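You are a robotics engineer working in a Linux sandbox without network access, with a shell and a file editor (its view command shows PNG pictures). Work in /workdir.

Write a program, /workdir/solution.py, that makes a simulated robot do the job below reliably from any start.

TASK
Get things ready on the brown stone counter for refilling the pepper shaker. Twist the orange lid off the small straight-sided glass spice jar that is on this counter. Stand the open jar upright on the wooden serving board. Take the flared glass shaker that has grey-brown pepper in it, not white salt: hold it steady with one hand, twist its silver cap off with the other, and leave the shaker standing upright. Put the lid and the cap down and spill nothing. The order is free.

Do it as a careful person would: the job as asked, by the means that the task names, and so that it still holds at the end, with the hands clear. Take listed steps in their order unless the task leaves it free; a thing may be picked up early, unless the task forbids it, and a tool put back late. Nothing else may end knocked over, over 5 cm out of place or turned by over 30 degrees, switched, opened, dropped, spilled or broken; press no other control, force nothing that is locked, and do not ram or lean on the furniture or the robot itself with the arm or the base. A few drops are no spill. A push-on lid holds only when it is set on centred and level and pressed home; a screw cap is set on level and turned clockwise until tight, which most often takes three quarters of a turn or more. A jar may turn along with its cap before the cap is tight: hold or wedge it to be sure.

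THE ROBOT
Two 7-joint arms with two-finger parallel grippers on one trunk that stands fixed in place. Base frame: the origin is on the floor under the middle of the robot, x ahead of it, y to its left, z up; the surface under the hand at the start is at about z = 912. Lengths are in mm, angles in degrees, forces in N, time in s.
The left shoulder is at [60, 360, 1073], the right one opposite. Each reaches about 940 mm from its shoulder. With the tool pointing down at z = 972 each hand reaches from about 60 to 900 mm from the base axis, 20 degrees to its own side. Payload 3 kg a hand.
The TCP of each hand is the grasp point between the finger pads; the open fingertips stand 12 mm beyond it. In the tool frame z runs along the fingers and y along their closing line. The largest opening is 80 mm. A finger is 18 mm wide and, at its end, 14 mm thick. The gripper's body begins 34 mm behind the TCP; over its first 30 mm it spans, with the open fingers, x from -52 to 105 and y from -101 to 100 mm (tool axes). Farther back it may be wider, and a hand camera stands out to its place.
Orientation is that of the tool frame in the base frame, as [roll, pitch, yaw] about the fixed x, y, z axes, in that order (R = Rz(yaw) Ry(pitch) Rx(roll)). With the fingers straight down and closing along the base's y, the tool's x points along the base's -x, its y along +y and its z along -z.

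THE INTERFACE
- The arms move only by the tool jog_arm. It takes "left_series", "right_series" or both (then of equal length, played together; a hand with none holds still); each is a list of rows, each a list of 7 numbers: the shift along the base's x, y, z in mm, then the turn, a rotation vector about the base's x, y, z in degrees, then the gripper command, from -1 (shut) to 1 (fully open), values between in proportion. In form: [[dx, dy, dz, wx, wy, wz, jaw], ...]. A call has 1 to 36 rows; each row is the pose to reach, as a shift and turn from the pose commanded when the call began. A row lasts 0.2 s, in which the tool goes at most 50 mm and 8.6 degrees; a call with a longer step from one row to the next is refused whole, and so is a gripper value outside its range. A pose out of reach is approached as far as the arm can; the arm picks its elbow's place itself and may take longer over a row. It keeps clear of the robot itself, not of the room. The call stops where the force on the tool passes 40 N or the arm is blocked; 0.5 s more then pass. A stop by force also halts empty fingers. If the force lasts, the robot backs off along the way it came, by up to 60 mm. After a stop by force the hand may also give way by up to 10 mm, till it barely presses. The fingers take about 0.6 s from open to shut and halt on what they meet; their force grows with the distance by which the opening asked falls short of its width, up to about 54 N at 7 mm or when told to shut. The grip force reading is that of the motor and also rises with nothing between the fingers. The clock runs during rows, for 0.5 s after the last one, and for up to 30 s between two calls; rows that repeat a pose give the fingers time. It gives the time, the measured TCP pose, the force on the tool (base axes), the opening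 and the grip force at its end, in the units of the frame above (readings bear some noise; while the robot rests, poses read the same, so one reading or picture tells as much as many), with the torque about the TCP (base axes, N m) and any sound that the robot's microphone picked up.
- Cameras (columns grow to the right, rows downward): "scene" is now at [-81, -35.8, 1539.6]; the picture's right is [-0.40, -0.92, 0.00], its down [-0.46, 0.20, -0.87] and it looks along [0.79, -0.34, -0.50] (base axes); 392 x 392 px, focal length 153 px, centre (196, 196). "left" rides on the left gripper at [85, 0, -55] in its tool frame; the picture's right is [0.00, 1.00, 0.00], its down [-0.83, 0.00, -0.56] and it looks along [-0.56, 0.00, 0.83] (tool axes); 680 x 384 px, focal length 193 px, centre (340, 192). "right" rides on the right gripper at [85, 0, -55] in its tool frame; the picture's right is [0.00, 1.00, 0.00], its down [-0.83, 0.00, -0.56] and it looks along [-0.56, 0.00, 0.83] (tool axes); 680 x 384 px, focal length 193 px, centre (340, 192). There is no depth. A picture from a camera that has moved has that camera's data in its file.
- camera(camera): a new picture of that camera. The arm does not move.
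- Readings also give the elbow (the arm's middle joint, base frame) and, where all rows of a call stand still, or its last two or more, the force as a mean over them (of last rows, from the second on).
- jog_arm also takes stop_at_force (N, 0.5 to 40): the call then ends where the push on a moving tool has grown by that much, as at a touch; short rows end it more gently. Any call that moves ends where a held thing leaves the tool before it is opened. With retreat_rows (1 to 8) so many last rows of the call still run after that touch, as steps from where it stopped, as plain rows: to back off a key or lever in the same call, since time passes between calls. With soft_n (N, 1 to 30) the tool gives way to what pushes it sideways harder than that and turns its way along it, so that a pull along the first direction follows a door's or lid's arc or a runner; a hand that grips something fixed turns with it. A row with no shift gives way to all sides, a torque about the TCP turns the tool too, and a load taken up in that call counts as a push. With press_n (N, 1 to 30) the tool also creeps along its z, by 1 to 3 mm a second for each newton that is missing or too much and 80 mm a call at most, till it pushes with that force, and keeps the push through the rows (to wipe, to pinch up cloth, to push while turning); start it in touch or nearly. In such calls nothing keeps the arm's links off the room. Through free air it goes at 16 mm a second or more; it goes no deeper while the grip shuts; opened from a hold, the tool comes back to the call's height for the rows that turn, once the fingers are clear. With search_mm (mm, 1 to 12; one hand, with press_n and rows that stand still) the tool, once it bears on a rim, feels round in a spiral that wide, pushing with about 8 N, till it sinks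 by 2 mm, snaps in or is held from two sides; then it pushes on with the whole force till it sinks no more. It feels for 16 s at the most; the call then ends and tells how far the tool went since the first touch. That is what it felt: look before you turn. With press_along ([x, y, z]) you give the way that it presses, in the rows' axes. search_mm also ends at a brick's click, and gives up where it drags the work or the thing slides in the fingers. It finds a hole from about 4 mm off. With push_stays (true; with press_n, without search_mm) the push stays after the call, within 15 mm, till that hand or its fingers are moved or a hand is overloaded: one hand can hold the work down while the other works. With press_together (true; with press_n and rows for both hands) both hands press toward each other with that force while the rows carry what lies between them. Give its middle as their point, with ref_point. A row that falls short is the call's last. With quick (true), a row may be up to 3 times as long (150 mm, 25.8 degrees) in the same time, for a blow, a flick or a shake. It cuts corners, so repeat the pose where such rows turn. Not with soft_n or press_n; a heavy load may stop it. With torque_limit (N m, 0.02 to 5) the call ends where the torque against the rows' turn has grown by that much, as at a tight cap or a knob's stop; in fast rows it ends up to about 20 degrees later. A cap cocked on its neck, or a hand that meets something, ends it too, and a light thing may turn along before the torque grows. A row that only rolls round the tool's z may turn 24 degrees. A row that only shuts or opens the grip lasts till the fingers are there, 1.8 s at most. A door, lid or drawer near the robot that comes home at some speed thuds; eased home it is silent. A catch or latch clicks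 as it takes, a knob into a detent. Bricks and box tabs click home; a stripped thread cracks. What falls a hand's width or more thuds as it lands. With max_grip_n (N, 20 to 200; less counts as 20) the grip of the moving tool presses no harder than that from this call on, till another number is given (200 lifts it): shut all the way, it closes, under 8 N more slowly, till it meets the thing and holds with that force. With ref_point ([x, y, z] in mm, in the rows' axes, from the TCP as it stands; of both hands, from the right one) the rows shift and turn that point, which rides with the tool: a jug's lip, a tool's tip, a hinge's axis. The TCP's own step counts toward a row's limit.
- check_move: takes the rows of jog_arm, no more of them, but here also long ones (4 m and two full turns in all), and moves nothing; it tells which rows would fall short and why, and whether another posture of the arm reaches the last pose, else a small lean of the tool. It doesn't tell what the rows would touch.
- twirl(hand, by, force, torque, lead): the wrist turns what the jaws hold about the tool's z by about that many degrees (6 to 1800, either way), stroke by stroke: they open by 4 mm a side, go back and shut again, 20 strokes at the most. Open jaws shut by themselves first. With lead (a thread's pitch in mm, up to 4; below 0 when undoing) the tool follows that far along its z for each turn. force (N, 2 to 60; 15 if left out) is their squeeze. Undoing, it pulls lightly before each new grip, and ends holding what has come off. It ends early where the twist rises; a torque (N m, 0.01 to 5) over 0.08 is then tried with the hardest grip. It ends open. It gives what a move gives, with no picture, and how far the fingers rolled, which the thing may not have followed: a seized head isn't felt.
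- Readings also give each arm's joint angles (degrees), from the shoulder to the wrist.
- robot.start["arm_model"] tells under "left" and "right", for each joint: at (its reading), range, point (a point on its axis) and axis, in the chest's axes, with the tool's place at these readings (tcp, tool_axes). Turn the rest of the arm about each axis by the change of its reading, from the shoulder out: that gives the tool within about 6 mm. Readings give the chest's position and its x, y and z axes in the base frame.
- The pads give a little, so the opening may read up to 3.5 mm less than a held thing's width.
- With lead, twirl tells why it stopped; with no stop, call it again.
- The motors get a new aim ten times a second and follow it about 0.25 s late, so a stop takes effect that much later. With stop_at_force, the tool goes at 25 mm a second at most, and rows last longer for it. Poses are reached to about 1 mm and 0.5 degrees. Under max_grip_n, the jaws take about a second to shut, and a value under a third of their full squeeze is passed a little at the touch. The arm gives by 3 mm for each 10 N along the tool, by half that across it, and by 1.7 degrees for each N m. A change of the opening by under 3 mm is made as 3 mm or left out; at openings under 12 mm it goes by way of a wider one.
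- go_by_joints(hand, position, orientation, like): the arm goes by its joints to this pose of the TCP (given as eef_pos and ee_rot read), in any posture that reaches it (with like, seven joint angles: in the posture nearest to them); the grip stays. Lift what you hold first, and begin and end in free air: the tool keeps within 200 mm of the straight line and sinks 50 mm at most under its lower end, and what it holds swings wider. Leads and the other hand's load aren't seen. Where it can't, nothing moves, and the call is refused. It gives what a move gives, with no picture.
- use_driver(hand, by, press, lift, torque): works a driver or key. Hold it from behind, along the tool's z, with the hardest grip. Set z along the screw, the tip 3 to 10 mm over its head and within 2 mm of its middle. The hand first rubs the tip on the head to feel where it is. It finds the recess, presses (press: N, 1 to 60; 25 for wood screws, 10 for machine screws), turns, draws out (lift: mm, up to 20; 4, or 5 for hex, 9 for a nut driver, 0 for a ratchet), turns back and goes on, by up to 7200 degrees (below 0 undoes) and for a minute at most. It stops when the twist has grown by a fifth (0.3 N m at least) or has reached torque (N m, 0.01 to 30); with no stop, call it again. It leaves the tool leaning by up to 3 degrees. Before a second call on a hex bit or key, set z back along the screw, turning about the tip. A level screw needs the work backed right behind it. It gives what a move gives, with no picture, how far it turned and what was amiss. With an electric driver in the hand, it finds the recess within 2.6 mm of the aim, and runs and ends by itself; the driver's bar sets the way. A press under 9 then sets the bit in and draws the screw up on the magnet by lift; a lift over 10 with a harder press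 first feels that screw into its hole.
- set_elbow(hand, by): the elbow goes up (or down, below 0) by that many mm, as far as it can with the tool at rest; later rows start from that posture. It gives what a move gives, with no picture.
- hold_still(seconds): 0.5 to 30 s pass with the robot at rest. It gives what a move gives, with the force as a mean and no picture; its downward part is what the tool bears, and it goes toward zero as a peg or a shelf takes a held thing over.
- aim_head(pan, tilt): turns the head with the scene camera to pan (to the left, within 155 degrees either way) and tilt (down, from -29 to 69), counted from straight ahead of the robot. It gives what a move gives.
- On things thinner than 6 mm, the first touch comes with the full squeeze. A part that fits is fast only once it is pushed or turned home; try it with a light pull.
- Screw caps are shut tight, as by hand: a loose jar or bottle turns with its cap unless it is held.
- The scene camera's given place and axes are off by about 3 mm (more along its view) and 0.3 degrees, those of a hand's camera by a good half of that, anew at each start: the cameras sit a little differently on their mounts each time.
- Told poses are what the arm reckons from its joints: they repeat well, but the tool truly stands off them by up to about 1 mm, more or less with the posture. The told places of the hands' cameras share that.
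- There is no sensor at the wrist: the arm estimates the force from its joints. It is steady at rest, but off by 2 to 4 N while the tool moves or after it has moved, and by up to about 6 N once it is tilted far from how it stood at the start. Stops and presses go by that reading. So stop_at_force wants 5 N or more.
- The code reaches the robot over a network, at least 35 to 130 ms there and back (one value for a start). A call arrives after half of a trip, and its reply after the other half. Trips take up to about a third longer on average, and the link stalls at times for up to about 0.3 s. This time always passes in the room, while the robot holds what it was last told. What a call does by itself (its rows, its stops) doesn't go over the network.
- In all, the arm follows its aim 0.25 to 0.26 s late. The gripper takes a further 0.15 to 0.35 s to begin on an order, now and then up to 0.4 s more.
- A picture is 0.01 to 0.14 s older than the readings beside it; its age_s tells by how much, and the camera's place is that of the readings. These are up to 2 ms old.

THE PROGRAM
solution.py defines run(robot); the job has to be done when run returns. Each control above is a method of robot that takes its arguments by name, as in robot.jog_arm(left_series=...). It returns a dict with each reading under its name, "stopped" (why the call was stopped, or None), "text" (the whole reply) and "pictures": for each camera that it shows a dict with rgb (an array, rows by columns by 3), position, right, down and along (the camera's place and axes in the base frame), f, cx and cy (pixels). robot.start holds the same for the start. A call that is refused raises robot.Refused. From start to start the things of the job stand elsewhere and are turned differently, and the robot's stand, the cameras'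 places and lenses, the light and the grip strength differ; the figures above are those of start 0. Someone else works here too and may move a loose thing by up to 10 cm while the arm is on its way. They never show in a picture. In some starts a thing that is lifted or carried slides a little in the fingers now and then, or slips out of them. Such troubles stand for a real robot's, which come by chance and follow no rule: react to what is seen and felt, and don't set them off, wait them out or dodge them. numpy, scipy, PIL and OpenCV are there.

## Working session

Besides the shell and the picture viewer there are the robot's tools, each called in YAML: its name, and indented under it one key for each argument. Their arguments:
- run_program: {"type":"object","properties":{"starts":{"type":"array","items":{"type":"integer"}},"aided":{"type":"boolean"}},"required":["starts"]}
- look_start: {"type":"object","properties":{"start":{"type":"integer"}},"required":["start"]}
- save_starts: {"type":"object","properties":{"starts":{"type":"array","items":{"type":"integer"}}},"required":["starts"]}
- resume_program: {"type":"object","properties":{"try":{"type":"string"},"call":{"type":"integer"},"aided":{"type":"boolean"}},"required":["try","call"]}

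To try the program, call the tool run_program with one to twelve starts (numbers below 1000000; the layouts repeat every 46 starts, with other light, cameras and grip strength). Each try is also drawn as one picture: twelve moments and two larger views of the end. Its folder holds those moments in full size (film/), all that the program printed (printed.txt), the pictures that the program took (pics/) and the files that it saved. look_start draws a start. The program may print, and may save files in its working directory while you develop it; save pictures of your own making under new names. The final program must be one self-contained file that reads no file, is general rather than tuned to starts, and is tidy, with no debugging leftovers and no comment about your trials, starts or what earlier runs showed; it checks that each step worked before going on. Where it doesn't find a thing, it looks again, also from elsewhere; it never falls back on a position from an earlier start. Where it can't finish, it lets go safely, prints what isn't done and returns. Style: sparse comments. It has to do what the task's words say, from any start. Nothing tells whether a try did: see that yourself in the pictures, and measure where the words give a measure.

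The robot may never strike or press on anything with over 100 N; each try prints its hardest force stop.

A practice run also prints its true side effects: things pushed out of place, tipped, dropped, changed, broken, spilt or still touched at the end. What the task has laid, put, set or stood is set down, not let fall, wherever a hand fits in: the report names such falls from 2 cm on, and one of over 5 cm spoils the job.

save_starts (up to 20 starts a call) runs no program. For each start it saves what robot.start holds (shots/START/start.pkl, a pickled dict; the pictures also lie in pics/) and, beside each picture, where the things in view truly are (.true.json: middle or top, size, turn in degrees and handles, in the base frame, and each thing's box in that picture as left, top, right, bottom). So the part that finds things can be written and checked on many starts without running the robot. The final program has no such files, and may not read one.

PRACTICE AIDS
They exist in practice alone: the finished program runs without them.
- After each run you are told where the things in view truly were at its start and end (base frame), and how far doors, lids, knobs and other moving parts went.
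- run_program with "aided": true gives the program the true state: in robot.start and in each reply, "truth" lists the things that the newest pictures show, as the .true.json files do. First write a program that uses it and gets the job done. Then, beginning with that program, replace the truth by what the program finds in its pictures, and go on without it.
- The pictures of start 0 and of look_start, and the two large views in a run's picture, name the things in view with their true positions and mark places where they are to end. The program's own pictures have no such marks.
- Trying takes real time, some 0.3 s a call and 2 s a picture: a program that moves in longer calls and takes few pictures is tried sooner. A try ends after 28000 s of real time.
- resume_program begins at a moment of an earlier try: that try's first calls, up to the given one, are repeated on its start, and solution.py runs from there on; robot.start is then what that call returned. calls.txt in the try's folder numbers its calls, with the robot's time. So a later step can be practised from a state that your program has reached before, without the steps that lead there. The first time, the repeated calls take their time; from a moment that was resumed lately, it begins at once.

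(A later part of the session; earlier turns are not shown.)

run_program:
  starts: [40,3,34,35,43,8,26,14,17,36,44,2]
  aided: true

```text
start 40: the program ran to its end; ended at 274 s after 197 calls; force stops 0; side effects: pepper was pushed out of place; pepper/cap is still touched; picture: runs/015_start40/film.png
truly, at the start (base frame, mm): spice jar middle [508.0, -45.0, 962.0], turned 69.0 degrees; wooden serving board middle [715.0, -348.0, 922.0], turned -75.0 degrees; pepper shaker middle [528.0, -691.0, 961.0], turned -79.0 degrees; lid middle [508.0, -45.0, 1006.0], turned 69.0 degrees; stone counter spray bottle middle [540.0, -583.0, 1034.0], turned -172.0 degrees; blue sponge middle [379.0, -697.0, 991.0]; kettle whistle cap middle [800.0, 77.0, 1045.0], turned to -0.0 degrees (shut 0.0, open 70.0); pepper shaker cap middle [528.0, -691.0, 1007.0], turned -79.0 degrees; blue sponge middle [359.0, -708.0, 961.0]; clear plastic tub middle [355.0, -700.0, 962.0], turned -88.0 degrees
truly, at the end (base frame, mm): spice jar middle [649.0, -247.0, 982.0], turned -165.0 degrees; wooden serving board middle [715.0, -348.0, 922.0], turned -75.0 degrees; pepper shaker middle [527.0, -691.0, 1037.0], turned -79.0 degrees; pepper shaker cap middle [526.0, -691.0, 1082.0], turned -79.0 degrees; stone counter spray bottle middle [540.0, -583.0, 1034.0], turned -172.0 degrees; blue sponge middle [379.0, -697.0, 991.0]; blue sponge middle [359.0, -708.0, 961.0]; blue sponge middle [375.0, -694.0, 931.0]; clear plastic tub middle [355.0, -700.0, 962.0], turned -88.0 degrees; paper towel roll middle [448.0, -910.0, 1082.0], turned -90.0 degrees; paper towel holder middle [448.0, -910.0, 1064.0], turned -90.0 degrees; salt shaker cap middle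 [712.0, -433.0, 1027.0], turned -77.0 degrees; salt shaker middle [712.0, -433.0, 981.0], turned -77.0 degrees; iron cookbook stand middle [844.0, -876.0, 1083.0], turned -135.0 degrees; cookbook back half middle [770.0, -961.0, 1122.0], turned to -0.0 degrees (shut 172.0, open 0.0); open cookbook middle [926.0, -800.0, 1124.0], turned -135.0 degrees
truly, parts that move: kettle whistle cap turns from 0 (shut) to 70 (open) degrees: -0 at the start, -0 to -0 on the way, -0 at the end; stone counter spray trigger turns from 0 (shut) to 24 (open) degrees: -0 at the start, -0 to -0 on the way, -0 at the end; right front knob turns from 0 (shut) to 300 (open) degrees: 0 at the start, 0 to 0 on the way, 0 at the end; right rear knob turns from 0 (shut) to 300 (open) degrees: 0 at the start, 0 to 0 on the way, 0 at the end; top counter drawer slides from 0 (shut) to 420 (open) mm: 0 at the start, 0 to 0 on the way, 0 at the end; cookbook back half turns from 172 (shut) to 0 (open) degrees: -0 at the start, -0 to -0 on the way, -0 at the end
Not done: there is no clear way for the hand

start 3: the program ran to its end; ended at 205 s after 120 calls; force stops 0; side effects: spice jar is still touched; picture: runs/015_start3/film.png
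truly, at the start (base frame, mm): spice jar middle [573.0, -162.0, 962.0], turned 7.0 degrees; wooden serving board middle [654.0, -365.0, 922.0], turned 126.0 degrees; pepper shaker middle [650.0, -617.0, 961.0], turned 16.0 degrees; stone counter spray trigger middle [581.0, -578.0, 1123.0], turned to -0.0 degrees (shut 0.0, open 24.0); stone counter spray bottle middle [540.0, -584.0, 1034.0], turned -172.0 degrees; lid middle [573.0, -162.0, 1006.0], turned 7.0 degrees; blue sponge middle [379.0, -697.0, 991.0]; pepper shaker cap middle [650.0, -617.0, 1007.0], turned 16.0 degrees; blue sponge middle [359.0, -708.0, 961.0]; salt shaker cap middle [625.0, -285.0, 1027.0], turned 125.0 degrees; clear plastic tub middle [355.0, -700.0, 962.0], turned -88.0 degrees; blue sponge middle [375.0, -694.0, 931.0]; salt shaker middle [625.0, -285.0, 981.0], turned 125.0 degrees; paper towel roll middle [448.0, -910.0, 1082.0], turned -90.0 degrees; tealight middle [675.0, -442.0, 944.0], turned 125.0 degrees; glass tealight holder middle [675.0, -442.0, 945.0], turned 125.0 degrees
truly, at the end (base frame, mm): spice jar middle [611.0, -364.0, 1058.0], turned 64.0 degrees; wooden serving board middle [654.0, -365.0, 922.0], turned 126.0 degrees; pepper shaker middle [650.0, -617.0, 961.0], turned 16.0 degrees; salt shaker cap middle [625.0, -285.0, 1027.0], turned 125.0 degrees; salt shaker middle [625.0, -285.0, 981.0], turned 125.0 degrees; tealight middle [705.0, -383.0, 943.0], turned -165.0 degrees; tealight middle [675.0, -442.0, 944.0], turned 125.0 degrees; glass tealight holder middle [705.0, -383.0, 945.0], turned 125.0 degrees; glass tealight holder middle [675.0, -442.0, 945.0], turned 125.0 degrees; stone counter spray trigger middle [581.0, -578.0, 1123.0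], turned to -0.0 degrees (shut 0.0, open 24.0); stone counter spray bottle middle [540.0, -584.0, 1034.0], turned -172.0 degrees; pepper shaker cap middle [650.0, -617.0, 1007.0], turned 16.0 degrees; black serving spoon middle [905.0, -356.0, 1098.0], turned -169.0 degrees; lid middle [471.0, -179.0, 921.0], turned 44.0 degrees; cream silicone spatula middle [911.0, -305.0, 1075.0], turned -147.0 degrees; dark brown spatula middle [931.0, -284.0, 1074.0], turned -99.0 degrees
truly, parts that move: stone counter spray trigger turns from 0 (shut) to 24 (open) degrees: -0 at the start, -0 to -0 on the way, -0 at the end; kettle whistle cap turns from 0 (shut) to 70 (open) degrees: -0 at the start, -0 to -0 on the way, -0 at the end; right front knob turns from 0 (shut) to 300 (open) degrees: 0 at the start, 0 to 0 on the way, 0 at the end; right rear knob turns from 0 (shut) to 300 (open) degrees: 0 at the start, 0 to 0 on the way, 0 at the end; warming zone knob turns from 0 (shut) to 300 (open) degrees: 0 at the start, 0 to 0 on the way, 0 at the end; top counter drawer slides from 0 (shut) to 420 (open) mm: 0 at the start, 0 to 0 on the way, 0 at the end
Not done: it slipped out

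start 34: the program ran to its end; ended at 463 s after 313 calls; force stops 0; side effects: pepper was pushed out of place; picture: runs/015_start34/film.png
truly, at the start (base frame, mm): spice jar middle [579.0, -396.0, 962.0], turned 107.0 degrees; wooden serving board middle [618.0, -164.0, 922.0], turned -15.0 degrees; pepper shaker middle [640.0, -550.0, 961.0], turned -10.0 degrees; tealight middle [554.0, -117.0, 944.0], turned -17.0 degrees; glass tealight holder middle [554.0, -117.0, 945.0], turned -17.0 degrees; stone counter spray trigger middle [531.0, -578.0, 1123.0], turned to -0.0 degrees (shut 0.0, open 24.0); tealight middle [567.0, -182.0, 943.0], turned 53.0 degrees; glass tealight holder middle [567.0, -182.0, 945.0], turned -17.0 degrees; stone counter spray bottle middle [490.0, -583.0, 1034.0], turned -172.0 degrees; salt shaker cap middle [690.0, -209.0, 1027.0], turned -17.0 degrees; lid middle [579.0, -396.0, 1006.0], turned 107.0 degrees; kettle whistle cap middle [750.0, 77.0, 1045.0], turned to -0.0 degrees (shut 0.0, open 70.0); salt shaker middle [690.0, -209.0, 981.0], turned -17.0 degrees; blue sponge middle [329.0, -697.0, 991.0]; blue sponge middle [309.0, -708.0, 961.0]; clear plastic tub middle [305.0, -700.0, 962.0], turned -88.0 degrees
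truly, at the end (base frame, mm): spice jar middle [513.0, -163.0, 982.0], turned -119.0 degrees; wooden serving board middle [618.0, -164.0, 922.0], turned -15.0 degrees; pepper shaker middle [430.0, -78.0, 961.0], turned 21.0 degrees; lid middle [432.0, -331.0, 921.0], turned 61.0 degrees; tealight middle [567.0, -182.0, 943.0], turned 53.0 degrees; glass tealight holder middle [567.0, -182.0, 945.0], turned -17.0 degrees; pepper shaker cap middle [546.0, -304.0, 919.0], turned -55.0 degrees; tealight middle [554.0, -117.0, 944.0], turned -17.0 degrees; glass tealight holder middle [554.0, -117.0, 945.0], turned -17.0 degrees; salt shaker cap middle [690.0, -209.0, 1027.0], turned -17.0 degrees; stone counter spray trigger middle [531.0, -578.0, 1123.0], turned to -0.0 degrees (shut 0.0, open 24.0); kettle lid middle [750.0, 200.0, 1062.0], turned -90.0 degrees; salt shaker middle [690.0, -209.0, 981.0], turned -17.0 degrees; stovetop kettle middle [750.0, 182.0, 1050.0], turned -90.0 degrees; stone counter spray bottle middle [490.0, -583.0, 1034.0], turned -172.0 degrees; kettle whistle cap middle [750.0, 77.0, 1045.0], turned to -0.0 degrees (shut 0.0, open 70.0)
truly, parts that move: stone counter spray trigger turns from 0 (shut) to 24 (open) degrees: -0 at the start, -0 to -0 on the way, -0 at the end; kettle whistle cap turns from 0 (shut) to 70 (open) degrees: -0 at the start, -0 to -0 on the way, -0 at the end; right front knob turns from 0 (shut) to 300 (open) degrees: 0 at the start, 0 to 0 on the way, 0 at the end; top counter drawer slides from 0 (shut) to 420 (open) mm: 0 at the start, 0 to 0 on the way, 0 at the end; cookbook back half turns from 172 (shut) to 0 (open) degrees: -0 at the start, -0 to -0 on the way, -0 at the end; pepper mill top turns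 from 0 (shut) to 360 (open) degrees: 0 at the start, 0 to 0 on the way, 0 at the end; right page weight turns from 0 (shut) to 250 (open) degrees: -0 at the start, -0 to -0 on the way, -0 at the end
done

start 35: the program ran to its end; ended at 461 s after 309 calls; force stops 0; side effects: pepper/cap tipped; pepper was pushed out of place; pepper is still touched; picture: runs/015_start35/film.png
truly, at the start (base frame, mm): spice jar middle [515.0, -57.0, 962.0], turned 120.0 degrees; wooden serving board middle [485.0, -279.0, 922.0], turned 103.0 degrees; pepper shaker middle [585.0, -552.0, 961.0], turned 33.0 degrees; stone counter spray trigger middle [481.0, -578.0, 1123.0], turned to -0.0 degrees (shut 0.0, open 24.0); lid middle [515.0, -57.0, 1006.0], turned 120.0 degrees; kettle whistle cap middle [700.0, 77.0, 1045.0], turned to -0.0 degrees (shut 0.0, open 70.0); salt shaker cap middle [489.0, -194.0, 1027.0], turned 102.0 degrees; stone counter spray bottle middle [440.0, -583.0, 1034.0], turned -172.0 degrees; kettle lid middle [700.0, 200.0, 1062.0], turned -90.0 degrees; salt shaker middle [489.0, -194.0, 981.0], turned 102.0 degrees; tealight middle [475.0, -358.0, 944.0], turned 102.0 degrees; glass tealight holder middle [475.0, -358.0, 945.0], turned 102.0 degrees; pepper shaker cap middle [585.0, -552.0, 1007.0], turned 33.0 degrees; stovetop kettle middle [700.0, 182.0, 1050.0], turned -90.0 degrees; blue sponge middle [279.0, -697.0, 991.0]; right front knob middle [877.0, 51.0, 1127.0], turned to 0.0 degrees (shut 0.0, open 300.0)
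truly, at the end (base frame, mm): spice jar middle [464.0, -277.0, 982.0], turned -151.0 degrees; wooden serving board middle [485.0, -279.0, 922.0], turned 103.0 degrees; pepper shaker middle [420.0, -95.0, 1075.0], turned 64.0 degrees; salt shaker cap middle [489.0, -194.0, 1027.0], turned 102.0 degrees; pepper shaker cap middle [605.0, -305.0, 919.0], turned -85.0 degrees; salt shaker middle [489.0, -194.0, 981.0], turned 102.0 degrees; tealight middle [525.0, -315.0, 943.0], turned 172.0 degrees; glass tealight holder middle [525.0, -315.0, 945.0], turned 102.0 degrees; black serving spoon middle [805.0, -294.0, 1098.0], turned -169.0 degrees; black nylon turner middle [838.0, -328.0, 1079.0], turned -155.0 degrees; cream silicone spatula middle [811.0, -243.0, 1075.0], turned -147.0 degrees; lid middle [650.0, -174.0, 921.0], turned -157.0 degrees; tealight middle [475.0, -358.0, 944.0], turned 102.0 degrees; glass tealight holder middle [475.0, -358.0, 945.0], turned 102.0 degrees; dark brown spatula middle [831.0, -222.0, 1074.0], turned -99.0 degrees; grey turner middle [871.0, -335.0, 1086.0], turned -155.0 degrees
truly, parts that move: stone counter spray trigger turns from 0 (shut) to 24 (open) degrees: -0 at the start, -0 to -0 on the way, -0 at the end; kettle whistle cap turns from 0 (shut) to 70 (open) degrees: -0 at the start, -0 to -0 on the way, -0 at the end; right front knob turns from 0 (shut) to 300 (open) degrees: 0 at the start, 0 to 0 on the way, 0 at the end; right page weight turns from 0 (shut) to 250 (open) degrees: -0 at the start, -0 to -0 on the way, -0 at the end; top counter drawer slides from 0 (shut) to 420 (open) mm: 0 at the start, 0 to 0 on the way, 0 at the end; cookbook back half turns from 172 (shut) to 0 (open) degrees: -0 at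 the start, -0 to -0 on the way, -0 at the end; pepper mill top turns from 0 (shut) to 360 (open) degrees: 0 at the start, 0 to 0 on the way, 0 at the end
Not done: the cap isn't where it was put

start 43: the program ran to its end; ended at 379 s after 240 calls; force stops 1, the hardest at 40 N; side effects: none; picture: runs/015_start43/film.png
truly, at the start (base frame, mm): spice jar middle [522.0, -40.0, 962.0], turned 80.0 degrees; wooden serving board middle [691.0, -267.0, 922.0], turned -88.0 degrees; pepper shaker middle [430.0, -375.0, 961.0], turned -147.0 degrees; lid middle [522.0, -40.0, 1006.0], turned 80.0 degrees; stone counter spray trigger middle [481.0, -578.0, 1123.0], turned to -0.0 degrees (shut 0.0, open 24.0); pepper shaker cap middle [430.0, -375.0, 1007.0], turned -147.0 degrees; kettle whistle cap middle [700.0, 77.0, 1045.0], turned to -0.0 degrees (shut 0.0, open 70.0); stone counter spray bottle middle [440.0, -583.0, 1034.0], turned -172.0 degrees; kettle lid middle [700.0, 200.0, 1062.0], turned -90.0 degrees; tealight middle [659.0, -223.0, 943.0], turned -20.0 degrees; glass tealight holder middle [659.0, -223.0, 945.0], turned -90.0 degrees; salt shaker cap middle [669.0, -349.0, 1027.0], turned -90.0 degrees; stovetop kettle middle [700.0, 182.0, 1050.0], turned -90.0 degrees; tealight middle [717.0, -192.0, 944.0], turned -90.0 degrees; glass tealight holder middle [717.0, -192.0, 945.0], turned -90.0 degrees; cream silicone spatula middle [812.0, -242.0, 1075.0], turned -147.0 degrees
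truly, at the end (base frame, mm): spice jar middle [651.0, -160.0, 982.0], turned -179.0 degrees; wooden serving board middle [691.0, -267.0, 922.0], turned -89.0 degrees; pepper shaker middle [405.0, -81.0, 961.0], turned -147.0 degrees; lid middle [375.0, -175.0, 921.0], turned 3.0 degrees; pepper shaker cap middle [490.0, -220.0, 919.0], turned 168.0 degrees; kettle lid middle [700.0, 200.0, 1062.0], turned -90.0 degrees; salt shaker cap middle [669.0, -349.0, 1027.0], turned -90.0 degrees; stone counter spray trigger middle [481.0, -578.0, 1123.0], turned to -0.0 degrees (shut 0.0, open 24.0); stovetop kettle middle [700.0, 182.0, 1050.0], turned -90.0 degrees; kettle whistle cap middle [700.0, 77.0, 1045.0], turned to -0.0 degrees (shut 0.0, open 70.0); tealight middle [659.0, -223.0, 943.0], turned -20.0 degrees; salt shaker middle [669.0, -349.0, 981.0], turned -90.0 degrees; glass tealight holder middle [659.0, -223.0, 945.0], turned -90.0 degrees; stone counter spray bottle middle [440.0, -583.0, 1034.0], turned -172.0 degrees; black serving spoon middle [805.0, -293.0, 1098.0], turned -169.0 degrees; cream silicone spatula middle [812.0, -242.0, 1075.0], turned -147.0 degrees
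truly, parts that move: stone counter spray trigger turns from 0 (shut) to 24 (open) degrees: -0 at the start, -0 to -0 on the way, -0 at the end; kettle whistle cap turns from 0 (shut) to 70 (open) degrees: -0 at the start, -0 to -0 on the way, -0 at the end; cookbook back half turns from 172 (shut) to 0 (open) degrees: -0 at the start, -0 to -0 on the way, -0 at the end; right front knob turns from 0 (shut) to 300 (open) degrees: 0 at the start, 0 to 0 on the way, 0 at the end; top counter drawer slides from 0 (shut) to 420 (open) mm: 0 at the start, 0 to 0 on the way, 0 at the end
done

start 8: the program ran to its end; ended at 374 s after 240 calls; force stops 0; side effects: pepper was pushed out of place; picture: runs/015_start8/film.png
truly, at the start (base frame, mm): spice jar middle [525.0, -197.0, 962.0], turned -18.0 degrees; wooden serving board middle [741.0, -271.0, 922.0], turned -88.0 degrees; pepper shaker middle [560.0, -488.0, 961.0], turned 126.0 degrees; lid middle [525.0, -197.0, 1006.0], turned -18.0 degrees; pepper shaker cap middle [560.0, -488.0, 1007.0], turned 126.0 degrees; stone counter spray bottle middle [490.0, -583.0, 1034.0], turned -172.0 degrees; kettle whistle cap middle [750.0, 77.0, 1045.0], turned to -0.0 degrees (shut 0.0, open 70.0); blue sponge middle [329.0, -697.0, 991.0]; tealight middle [709.0, -227.0, 943.0], turned -20.0 degrees; glass tealight holder middle [709.0, -227.0, 945.0], turned -90.0 degrees; kettle lid middle [750.0, 200.0, 1062.0], turned -90.0 degrees; salt shaker cap middle [719.0, -353.0, 1027.0], turned -90.0 degrees; blue sponge middle [309.0, -708.0, 961.0]; clear plastic tub middle [305.0, -700.0, 962.0], turned -88.0 degrees; stovetop kettle middle [750.0, 182.0, 1050.0], turned -90.0 degrees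; blue sponge middle [325.0, -694.0, 931.0]
truly, at the end (base frame, mm): spice jar middle [692.0, -158.0, 982.0], turned 104.0 degrees; wooden serving board middle [741.0, -271.0, 922.0], turned -89.0 degrees; pepper shaker middle [454.0, -85.0, 961.0], turned -154.0 degrees; lid middle [425.0, -180.0, 921.0], turned -79.0 degrees; pepper shaker cap middle [510.0, -220.0, 919.0], turned 161.0 degrees; stone counter spray trigger middle [531.0, -578.0, 1123.0], turned to -0.0 degrees (shut 0.0, open 24.0); kettle lid middle [750.0, 200.0, 1062.0], turned -90.0 degrees; salt shaker cap middle [719.0, -353.0, 1027.0], turned -90.0 degrees; stone counter spray bottle middle [490.0, -583.0, 1034.0], turned -172.0 degrees; stovetop kettle middle [750.0, 182.0, 1050.0], turned -90.0 degrees; kettle whistle cap middle [750.0, 77.0, 1045.0], turned to -0.0 degrees (shut 0.0, open 70.0); tealight middle [709.0, -227.0, 943.0], turned -20.0 degrees; glass tealight holder middle [709.0, -227.0, 945.0], turned -90.0 degrees; salt shaker middle [719.0, -353.0, 981.0], turned -90.0 degrees
truly, parts that move: kettle whistle cap turns from 0 (shut) to 70 (open) degrees: -0 at the start, -0 to -0 on the way, -0 at the end; stone counter spray trigger turns from 0 (shut) to 24 (open) degrees: -0 at the start, -0 to -0 on the way, -0 at the end; right front knob turns from 0 (shut) to 300 (open) degrees: 0 at the start, 0 to 0 on the way, 0 at the end; top counter drawer slides from 0 (shut) to 420 (open) mm: 0 at the start, 0 to 0 on the way, 0 at the end; cookbook back half turns from 172 (shut) to 0 (open) degrees: -0 at the start, -0 to -0 on the way, -0 at the end
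done

start 26: the program ran to its end; ended at 378 s after 240 calls; force stops 0; side effects: none; picture: runs/015_start26/film.png
truly, at the start (base frame, mm): spice jar middle [660.0, -72.0, 962.0], turned -120.0 degrees; wooden serving board middle [791.0, -179.0, 922.0], turned -88.0 degrees; pepper shaker middle [622.0, -268.0, 961.0], turned 122.0 degrees; pepper shaker cap middle [622.0, -268.0, 1007.0], turned 122.0 degrees; stone counter spray trigger middle [581.0, -578.0, 1123.0], turned to -0.0 degrees (shut 0.0, open 24.0); kettle whistle cap middle [800.0, 77.0, 1045.0], turned to -0.0 degrees (shut 0.0, open 70.0); kettle lid middle [800.0, 200.0, 1062.0], turned -90.0 degrees; lid middle [660.0, -72.0, 1006.0], turned -120.0 degrees; stone counter spray bottle middle [540.0, -583.0, 1034.0], turned -172.0 degrees; stovetop kettle middle [800.0, 182.0, 1050.0], turned -90.0 degrees; salt shaker cap middle [769.0, -261.0, 1027.0], turned -90.0 degrees; salt shaker middle [769.0, -261.0, 981.0], turned -90.0 degrees; right rear knob middle [977.0, 124.0, 1127.0], turned to 0.0 degrees (shut 0.0, open 300.0); right front knob middle [977.0, 51.0, 1127.0], turned to 0.0 degrees (shut 0.0, open 300.0); warming zone knob middle [977.0, 197.0, 1127.0], turned to 0.0 degrees (shut 0.0, open 300.0); tealight middle [759.0, -135.0, 943.0], turned -20.0 degrees
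truly, at the end (base frame, mm): spice jar middle [759.0, -65.0, 982.0], turned -105.0 degrees; wooden serving board middle [791.0, -179.0, 922.0], turned -89.0 degrees; pepper shaker middle [527.0, -80.0, 961.0], turned 122.0 degrees; lid middle [474.0, -181.0, 921.0], turned -179.0 degrees; pepper shaker cap middle [550.0, -190.0, 919.0], turned 78.0 degrees; stone counter spray trigger middle [581.0, -578.0, 1123.0], turned to -0.0 degrees (shut 0.0, open 24.0); stone counter spray bottle middle [540.0, -583.0, 1034.0], turned -172.0 degrees; salt shaker cap middle [769.0, -261.0, 1027.0], turned -90.0 degrees; kettle lid middle [800.0, 200.0, 1062.0], turned -90.0 degrees
truly, parts that move: stone counter spray trigger turns from 0 (shut) to 24 (open) degrees: -0 at the start, -0 to -0 on the way, -0 at the end; kettle whistle cap turns from 0 (shut) to 70 (open) degrees: -0 at the start, -0 to -0 on the way, -0 at the end; right rear knob turns from 0 (shut) to 300 (open) degrees: 0 at the start, 0 to 0 on the way, 0 at the end; right front knob turns from 0 (shut) to 300 (open) degrees: 0 at the start, 0 to 0 on the way, 0 at the end; warming zone knob turns from 0 (shut) to 300 (open) degrees: 0 at the start, 0 to 0 on the way, 0 at the end; pepper mill top turns from 0 (shut) to 360 (open) degrees: 0 at the start, 0 to 0 on the way, 0 at the end; top counter drawer slides from 0 (shut) to 420 (open) mm: 0 at the start, 0 to 0 on the way, 0 at the end
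done

start 14: the program ran to its end; ended at 372 s after 240 calls; force stops 0; side effects: pepper was pushed out of place; picture: runs/015_start14/film.png
truly, at the start (base frame, mm): spice jar middle [396.0, -267.0, 962.0], turned 173.0 degrees; wooden serving board middle [599.0, -353.0, 922.0], turned 74.0 degrees; pepper shaker middle [409.0, -498.0, 961.0], turned 167.0 degrees; stone counter spray trigger middle [481.0, -578.0, 1123.0], turned to -0.0 degrees (shut 0.0, open 24.0); pepper shaker cap middle [409.0, -498.0, 1007.0], turned 167.0 degrees; stone counter spray bottle middle [440.0, -583.0, 1034.0], turned -172.0 degrees; kettle whistle cap middle [700.0, 77.0, 1045.0], turned to -0.0 degrees (shut 0.0, open 70.0); lid middle [396.0, -267.0, 1006.0], turned 173.0 degrees; tealight middle [551.0, -416.0, 944.0], turned 72.0 degrees; glass tealight holder middle [551.0, -416.0, 945.0], turned 72.0 degrees; salt shaker cap middle [645.0, -282.0, 1027.0], turned 72.0 degrees; tealight middle [616.0, -405.0, 943.0], turned 142.0 degrees; glass tealight holder middle [616.0, -405.0, 945.0], turned 72.0 degrees; kettle lid middle [700.0, 200.0, 1062.0], turned -90.0 degrees; stovetop kettle middle [700.0, 182.0, 1050.0], turned -90.0 degrees; blue sponge middle [279.0, -697.0, 991.0]
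truly, at the end (base frame, mm): spice jar middle [575.0, -318.0, 982.0], turned -128.0 degrees; wooden serving board middle [599.0, -353.0, 922.0], turned 74.0 degrees; pepper shaker middle [403.0, -78.0, 961.0], turned -143.0 degrees; lid middle [435.0, -179.0, 921.0], turned 127.0 degrees; pepper shaker cap middle [386.0, -329.0, 919.0], turned 172.0 degrees; salt shaker cap middle [645.0, -282.0, 1027.0], turned 72.0 degrees; kettle lid middle [700.0, 200.0, 1062.0], turned -90.0 degrees; stone counter spray trigger middle [481.0, -578.0, 1123.0], turned to -0.0 degrees (shut 0.0, open 24.0); salt shaker middle [645.0, -282.0, 981.0], turned 72.0 degrees; tealight middle [551.0, -416.0, 944.0], turned 72.0 degrees; glass tealight holder middle [551.0, -416.0, 945.0], turned 72.0 degrees; stovetop kettle middle [700.0, 182.0, 1050.0], turned -90.0 degrees; kettle whistle cap middle [700.0, 77.0, 1045.0], turned to -0.0 degrees (shut 0.0, open 70.0); tealight middle [616.0, -405.0, 943.0], turned 142.0 degrees; glass tealight holder middle [616.0, -405.0, 945.0], turned 72.0 degrees; stone counter spray bottle middle [440.0, -583.0, 1034.0], turned -172.0 degrees
truly, parts that move: stone counter spray trigger turns from 0 (shut) to 24 (open) degrees: -0 at the start, -0 to -0 on the way, -0 at the end; kettle whistle cap turns from 0 (shut) to 70 (open) degrees: -0 at the start, -0 to -0 on the way, -0 at the end; right front knob turns from 0 (shut) to 300 (open) degrees: 0 at the start, 0 to 0 on the way, 0 at the end; right rear knob turns from 0 (shut) to 300 (open) degrees: 0 at the start, 0 to 0 on the way, 0 at the end; top counter drawer slides from 0 (shut) to 420 (open) mm: 0 at the start, 0 to 0 on the way, 0 at the end; right page weight turns from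 0 (shut) to 250 (open) degrees: -0 at the start, -0 to -0 on the way, -0 at the end; cookbook back half turns from 172 (shut) to 0 (open) degrees: -0 at the start, -0 to -0 on the way, -0 at the end
done

start 17: the program ran to its end; ended at 383 s after 240 calls; force stops 0; side effects: pepper was pushed out of place; picture: runs/015_start17/film.png
truly, at the start (base frame, mm): spice jar middle [463.0, -299.0, 962.0], turned 20.0 degrees; wooden serving board middle [724.0, -220.0, 922.0], turned -88.0 degrees; pepper shaker middle [644.0, -490.0, 961.0], turned -176.0 degrees; stone counter spray trigger middle [581.0, -578.0, 1123.0], turned to -0.0 degrees (shut 0.0, open 24.0); stone counter spray bottle middle [540.0, -583.0, 1034.0], turned -172.0 degrees; lid middle [463.0, -299.0, 1006.0], turned 20.0 degrees; blue sponge middle [379.0, -697.0, 991.0]; pepper shaker cap middle [644.0, -490.0, 1007.0], turned -176.0 degrees; blue sponge middle [359.0, -708.0, 961.0]; clear plastic tub middle [355.0, -700.0, 962.0], turned -88.0 degrees; kettle whistle cap middle [800.0, 77.0, 1045.0], turned to -0.0 degrees (shut 0.0, open 70.0); blue sponge middle [375.0, -694.0, 931.0]; tealight middle [692.0, -176.0, 943.0], turned -20.0 degrees; glass tealight holder middle [692.0, -176.0, 945.0], turned -90.0 degrees; cream silicone spatula middle [845.0, -195.0, 1075.0], turned -147.0 degrees; salt shaker cap middle [702.0, -302.0, 1027.0], turned -90.0 degrees
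truly, at the end (base frame, mm): spice jar middle [678.0, -107.0, 982.0], turned 124.0 degrees; wooden serving board middle [724.0, -220.0, 922.0], turned -89.0 degrees; pepper shaker middle [492.0, -80.0, 961.0], turned -86.0 degrees; pepper shaker cap middle [476.0, -245.0, 919.0], turned -173.0 degrees; lid middle [524.0, -184.0, 921.0], turned -24.0 degrees; salt shaker cap middle [702.0, -302.0, 1027.0], turned -90.0 degrees; stone counter spray trigger middle [581.0, -578.0, 1123.0], turned to -0.0 degrees (shut 0.0, open 24.0); salt shaker middle [702.0, -302.0, 981.0], turned -90.0 degrees; tealight middle [692.0, -176.0, 943.0], turned -20.0 degrees; glass tealight holder middle [692.0, -176.0, 945.0], turned -90.0 degrees; stone counter spray bottle middle [540.0, -583.0, 1034.0], turned -172.0 degrees; kettle lid middle [800.0, 200.0, 1062.0], turned -90.0 degrees; black serving spoon middle [838.0, -246.0, 1098.0], turned -169.0 degrees
truly, parts that move: stone counter spray trigger turns from 0 (shut) to 24 (open) degrees: -0 at the start, -0 to -0 on the way, -0 at the end; kettle whistle cap turns from 0 (shut) to 70 (open) degrees: -0 at the start, -0 to -0 on the way, -0 at the end; top counter drawer slides from 0 (shut) to 420 (open) mm: 0 at the start, 0 to 0 on the way, 0 at the end; pepper mill top turns from 0 (shut) to 360 (open) degrees: 0 at the start, 0 to 0 on the way, 0 at the end
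done

start 36: the program ran to its end; ended at 393 s after 240 calls; force stops 0; side effects: none; picture: runs/015_start36/film.png
truly, at the start (base frame, mm): spice jar middle [413.0, -45.0, 962.0], turned -41.0 degrees; wooden serving board middle [578.0, -222.0, 922.0], turned -158.0 degrees; pepper shaker middle [599.0, -496.0, 961.0], turned 122.0 degrees; stone counter spray trigger middle [531.0, -578.0, 1123.0], turned to -0.0 degrees (shut 0.0, open 24.0); stone counter spray bottle middle [490.0, -583.0, 1034.0], turned -172.0 degrees; kettle whistle cap middle [750.0, 77.0, 1045.0], turned to -0.0 degrees (shut 0.0, open 70.0); lid middle [413.0, -45.0, 1006.0], turned -41.0 degrees; pepper shaker cap middle [599.0, -496.0, 1007.0], turned 122.0 degrees; kettle lid middle [750.0, 200.0, 1062.0], turned -90.0 degrees; salt shaker cap middle [494.0, -231.0, 1027.0], turned -159.0 degrees; stovetop kettle middle [750.0, 182.0, 1050.0], turned -90.0 degrees; blue sponge middle [329.0, -697.0, 991.0]; tealight middle [608.0, -176.0, 943.0], turned -89.0 degrees; glass tealight holder middle [608.0, -176.0, 945.0], turned -159.0 degrees; cream silicone spatula middle [862.0, -161.0, 1075.0], turned -147.0 degrees; salt shaker middle [494.0, -231.0, 981.0], turned -159.0 degrees
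truly, at the end (base frame, mm): spice jar middle [595.0, -255.0, 982.0], turned 93.0 degrees; wooden serving board middle [578.0, -222.0, 922.0], turned -158.0 degrees; pepper shaker middle [695.0, -339.0, 961.0], turned -150.0 degrees; salt shaker cap middle [494.0, -231.0, 1027.0], turned -159.0 degrees; salt shaker middle [494.0, -231.0, 981.0], turned -159.0 degrees; pepper shaker cap middle [495.0, -411.0, 919.0], turned 146.0 degrees; tealight middle [608.0, -176.0, 943.0], turned -89.0 degrees; glass tealight holder middle [608.0, -176.0, 945.0], turned -159.0 degrees; stone counter spray trigger middle [531.0, -578.0, 1123.0], turned to -0.0 degrees (shut 0.0, open 24.0); kettle lid middle [750.0, 200.0, 1062.0], turned -90.0 degrees; lid middle [596.0, -376.0, 921.0], turned -91.0 degrees; tealight middle [657.0, -220.0, 944.0], turned -159.0 degrees; glass tealight holder middle [657.0, -220.0, 945.0], turned -159.0 degrees; stovetop kettle middle [750.0, 182.0, 1050.0], turned -90.0 degrees; stone counter spray bottle middle [490.0, -583.0, 1034.0], turned -172.0 degrees; kettle whistle cap middle [750.0, 77.0, 1045.0], turned to -0.0 degrees (shut 0.0, open 70.0)
truly, parts that move: stone counter spray trigger turns from 0 (shut) to 24 (open) degrees: -0 at the start, -0 to -0 on the way, -0 at the end; kettle whistle cap turns from 0 (shut) to 70 (open) degrees: -0 at the start, -0 to -0 on the way, -0 at the end; top counter drawer slides from 0 (shut) to 420 (open) mm: 0 at the start, 0 to 0 on the way, 0 at the end; cookbook back half turns from 172 (shut) to 0 (open) degrees: -0 at the start, -0 to -0 on the way, -0 at the end; pepper mill top turns from 0 (shut) to 360 (open) degrees: 0 at the start, 0 to 0 on the way, 0 at the end
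done

start 44: the program ran to its end; ended at 393 s after 248 calls; force stops 0; side effects: pepper was pushed out of place; picture: runs/015_start44/film.png
truly, at the start (base frame, mm): spice jar middle [455.0, -91.0, 962.0], turned -135.0 degrees; wooden serving board middle [741.0, -339.0, 922.0], turned -88.0 degrees; pepper shaker middle [531.0, -538.0, 961.0], turned -88.0 degrees; lid middle [455.0, -91.0, 1006.0], turned -135.0 degrees; stone counter spray trigger middle [531.0, -628.0, 1123.0], turned to -0.0 degrees (shut 0.0, open 24.0); pepper shaker cap middle [531.0, -538.0, 1007.0], turned -88.0 degrees; kettle whistle cap middle [750.0, 27.0, 1045.0], turned to -0.0 degrees (shut 0.0, open 70.0); stone counter spray bottle middle [490.0, -633.0, 1034.0], turned -172.0 degrees; kettle lid middle [750.0, 150.0, 1062.0], turned -90.0 degrees; stovetop kettle middle [750.0, 132.0, 1050.0], turned -90.0 degrees; salt shaker cap middle [719.0, -421.0, 1027.0], turned -90.0 degrees; blue sponge middle [329.0, -747.0, 991.0]; salt shaker middle [719.0, -421.0, 981.0], turned -90.0 degrees
truly, at the end (base frame, mm): spice jar middle [694.0, -235.0, 982.0], turned -15.0 degrees; wooden serving board middle [741.0, -339.0, 922.0], turned -89.0 degrees; pepper shaker middle [464.0, -125.0, 961.0], turned -18.0 degrees; lid middle [451.0, -260.0, 921.0], turned 165.0 degrees; pepper shaker cap middle [536.0, -282.0, 919.0], turned -63.0 degrees; kettle lid middle [750.0, 150.0, 1062.0], turned -90.0 degrees; stone counter spray trigger middle [531.0, -628.0, 1123.0], turned to -0.0 degrees (shut 0.0, open 24.0); salt shaker cap middle [719.0, -421.0, 1027.0], turned -90.0 degrees; stovetop kettle middle [750.0, 132.0, 1050.0], turned -90.0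 degrees; tealight middle [709.0, -295.0, 943.0], turned -20.0 degrees; glass tealight holder middle [709.0, -295.0, 945.0], turned -90.0 degrees; kettle whistle cap middle [750.0, 27.0, 1045.0], turned to -0.0 degrees (shut 0.0, open 70.0); salt shaker middle [719.0, -421.0, 981.0], turned -90.0 degrees; stone counter spray bottle middle [490.0, -633.0, 1034.0], turned -172.0 degrees
truly, parts that move: stone counter spray trigger turns from 0 (shut) to 24 (open) degrees: -0 at the start, -0 to -0 on the way, -0 at the end; kettle whistle cap turns from 0 (shut) to 70 (open) degrees: -0 at the start, -0 to -0 on the way, -0 at the end; right front knob turns from 0 (shut) to 300 (open) degrees: 0 at the start, 0 to 0 on the way, 0 at the end; right rear knob turns from 0 (shut) to 300 (open) degrees: 0 at the start, 0 to 0 on the way, 0 at the end; warming zone knob turns from 0 (shut) to 300 (open) degrees: 0 at the start, 0 to 0 on the way, 0 at the end; top counter drawer slides from 0 (shut) to 420 (open) mm: 0 at the start, 0 to 0 on the way, 0 at the end
done

start 2: the program ran to its end; ended at 369 s after 240 calls; force stops 0; side effects: pepper was pushed out of place; picture: runs/015_start2/film.png
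truly, at the start (base frame, mm): spice jar middle [466.0, -154.0, 962.0], turned -143.0 degrees; wooden serving board middle [691.0, -194.0, 922.0], turned -89.0 degrees; pepper shaker middle [458.0, -448.0, 961.0], turned 104.0 degrees; stone counter spray trigger middle [481.0, -578.0, 1123.0], turned to -0.0 degrees (shut 0.0, open 24.0); stone counter spray bottle middle [440.0, -583.0, 1034.0], turned -172.0 degrees; lid middle [466.0, -154.0, 1006.0], turned -143.0 degrees; pepper shaker cap middle [458.0, -448.0, 1007.0], turned 104.0 degrees; blue sponge middle [279.0, -697.0, 991.0]; kettle whistle cap middle [700.0, 77.0, 1045.0], turned to -0.0 degrees (shut 0.0, open 70.0); blue sponge middle [259.0, -708.0, 961.0]; clear plastic tub middle [255.0, -700.0, 962.0], turned -88.0 degrees; blue sponge middle [275.0, -694.0, 931.0]; tealight middle [659.0, -150.0, 943.0], turned -20.0 degrees; glass tealight holder middle [659.0, -150.0, 945.0], turned -90.0 degrees; salt shaker cap middle [669.0, -276.0, 1027.0], turned -90.0 degrees; cream silicone spatula middle [812.0, -169.0, 1075.0], turned -147.0 degrees
truly, at the end (base frame, mm): spice jar middle [640.0, -79.0, 982.0], turned -120.0 degrees; wooden serving board middle [691.0, -194.0, 922.0], turned -89.0 degrees; pepper shaker middle [404.0, -80.0, 961.0], turned 67.0 degrees; pepper shaker cap middle [400.0, -180.0, 919.0], turned 2.0 degrees; salt shaker cap middle [669.0, -276.0, 1027.0], turned -90.0 degrees; kettle lid middle [700.0, 200.0, 1062.0], turned -90.0 degrees; lid middle [546.0, -214.0, 921.0], turned 47.0 degrees; stone counter spray trigger middle [481.0, -578.0, 1123.0], turned to -0.0 degrees (shut 0.0, open 24.0); stovetop kettle middle [700.0, 182.0, 1050.0], turned -90.0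 degrees; salt shaker middle [669.0, -276.0, 981.0], turned -90.0 degrees; kettle whistle cap middle [700.0, 77.0, 1045.0], turned to -0.0 degrees (shut 0.0, open 70.0); tealight middle [659.0, -150.0, 943.0], turned -20.0 degrees; glass tealight holder middle [659.0, -150.0, 945.0], turned -90.0 degrees; stone counter spray bottle middle [440.0, -583.0, 1034.0], turned -172.0 degrees; black serving spoon middle [805.0, -220.0, 1098.0], turned -169.0 degrees; cream silicone spatula middle [812.0, -169.0, 1075.0], turned -147.0 degrees
truly, parts that move: stone counter spray trigger turns from 0 (shut) to 24 (open) degrees: -0 at the start, -0 to -0 on the way, -0 at the end; kettle whistle cap turns from 0 (shut) to 70 (open) degrees: -0 at the start, -0 to -0 on the way, -0 at the end; cookbook back half turns from 172 (shut) to 0 (open) degrees: -0 at the start, -0 to -0 on the way, -0 at the end; pepper mill top turns from 0 (shut) to 360 (open) degrees: 0 at the start, 0 to 0 on the way, 0 at the end; top counter drawer slides from 0 (shut) to 420 (open) mm: 0 at the start, 0 to 0 on the way, 0 at the end; right page weight turns from 0 (shut) to 250 (open) degrees: -0 at the start, -0 to -0 on the way, -0 at the end
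done
```

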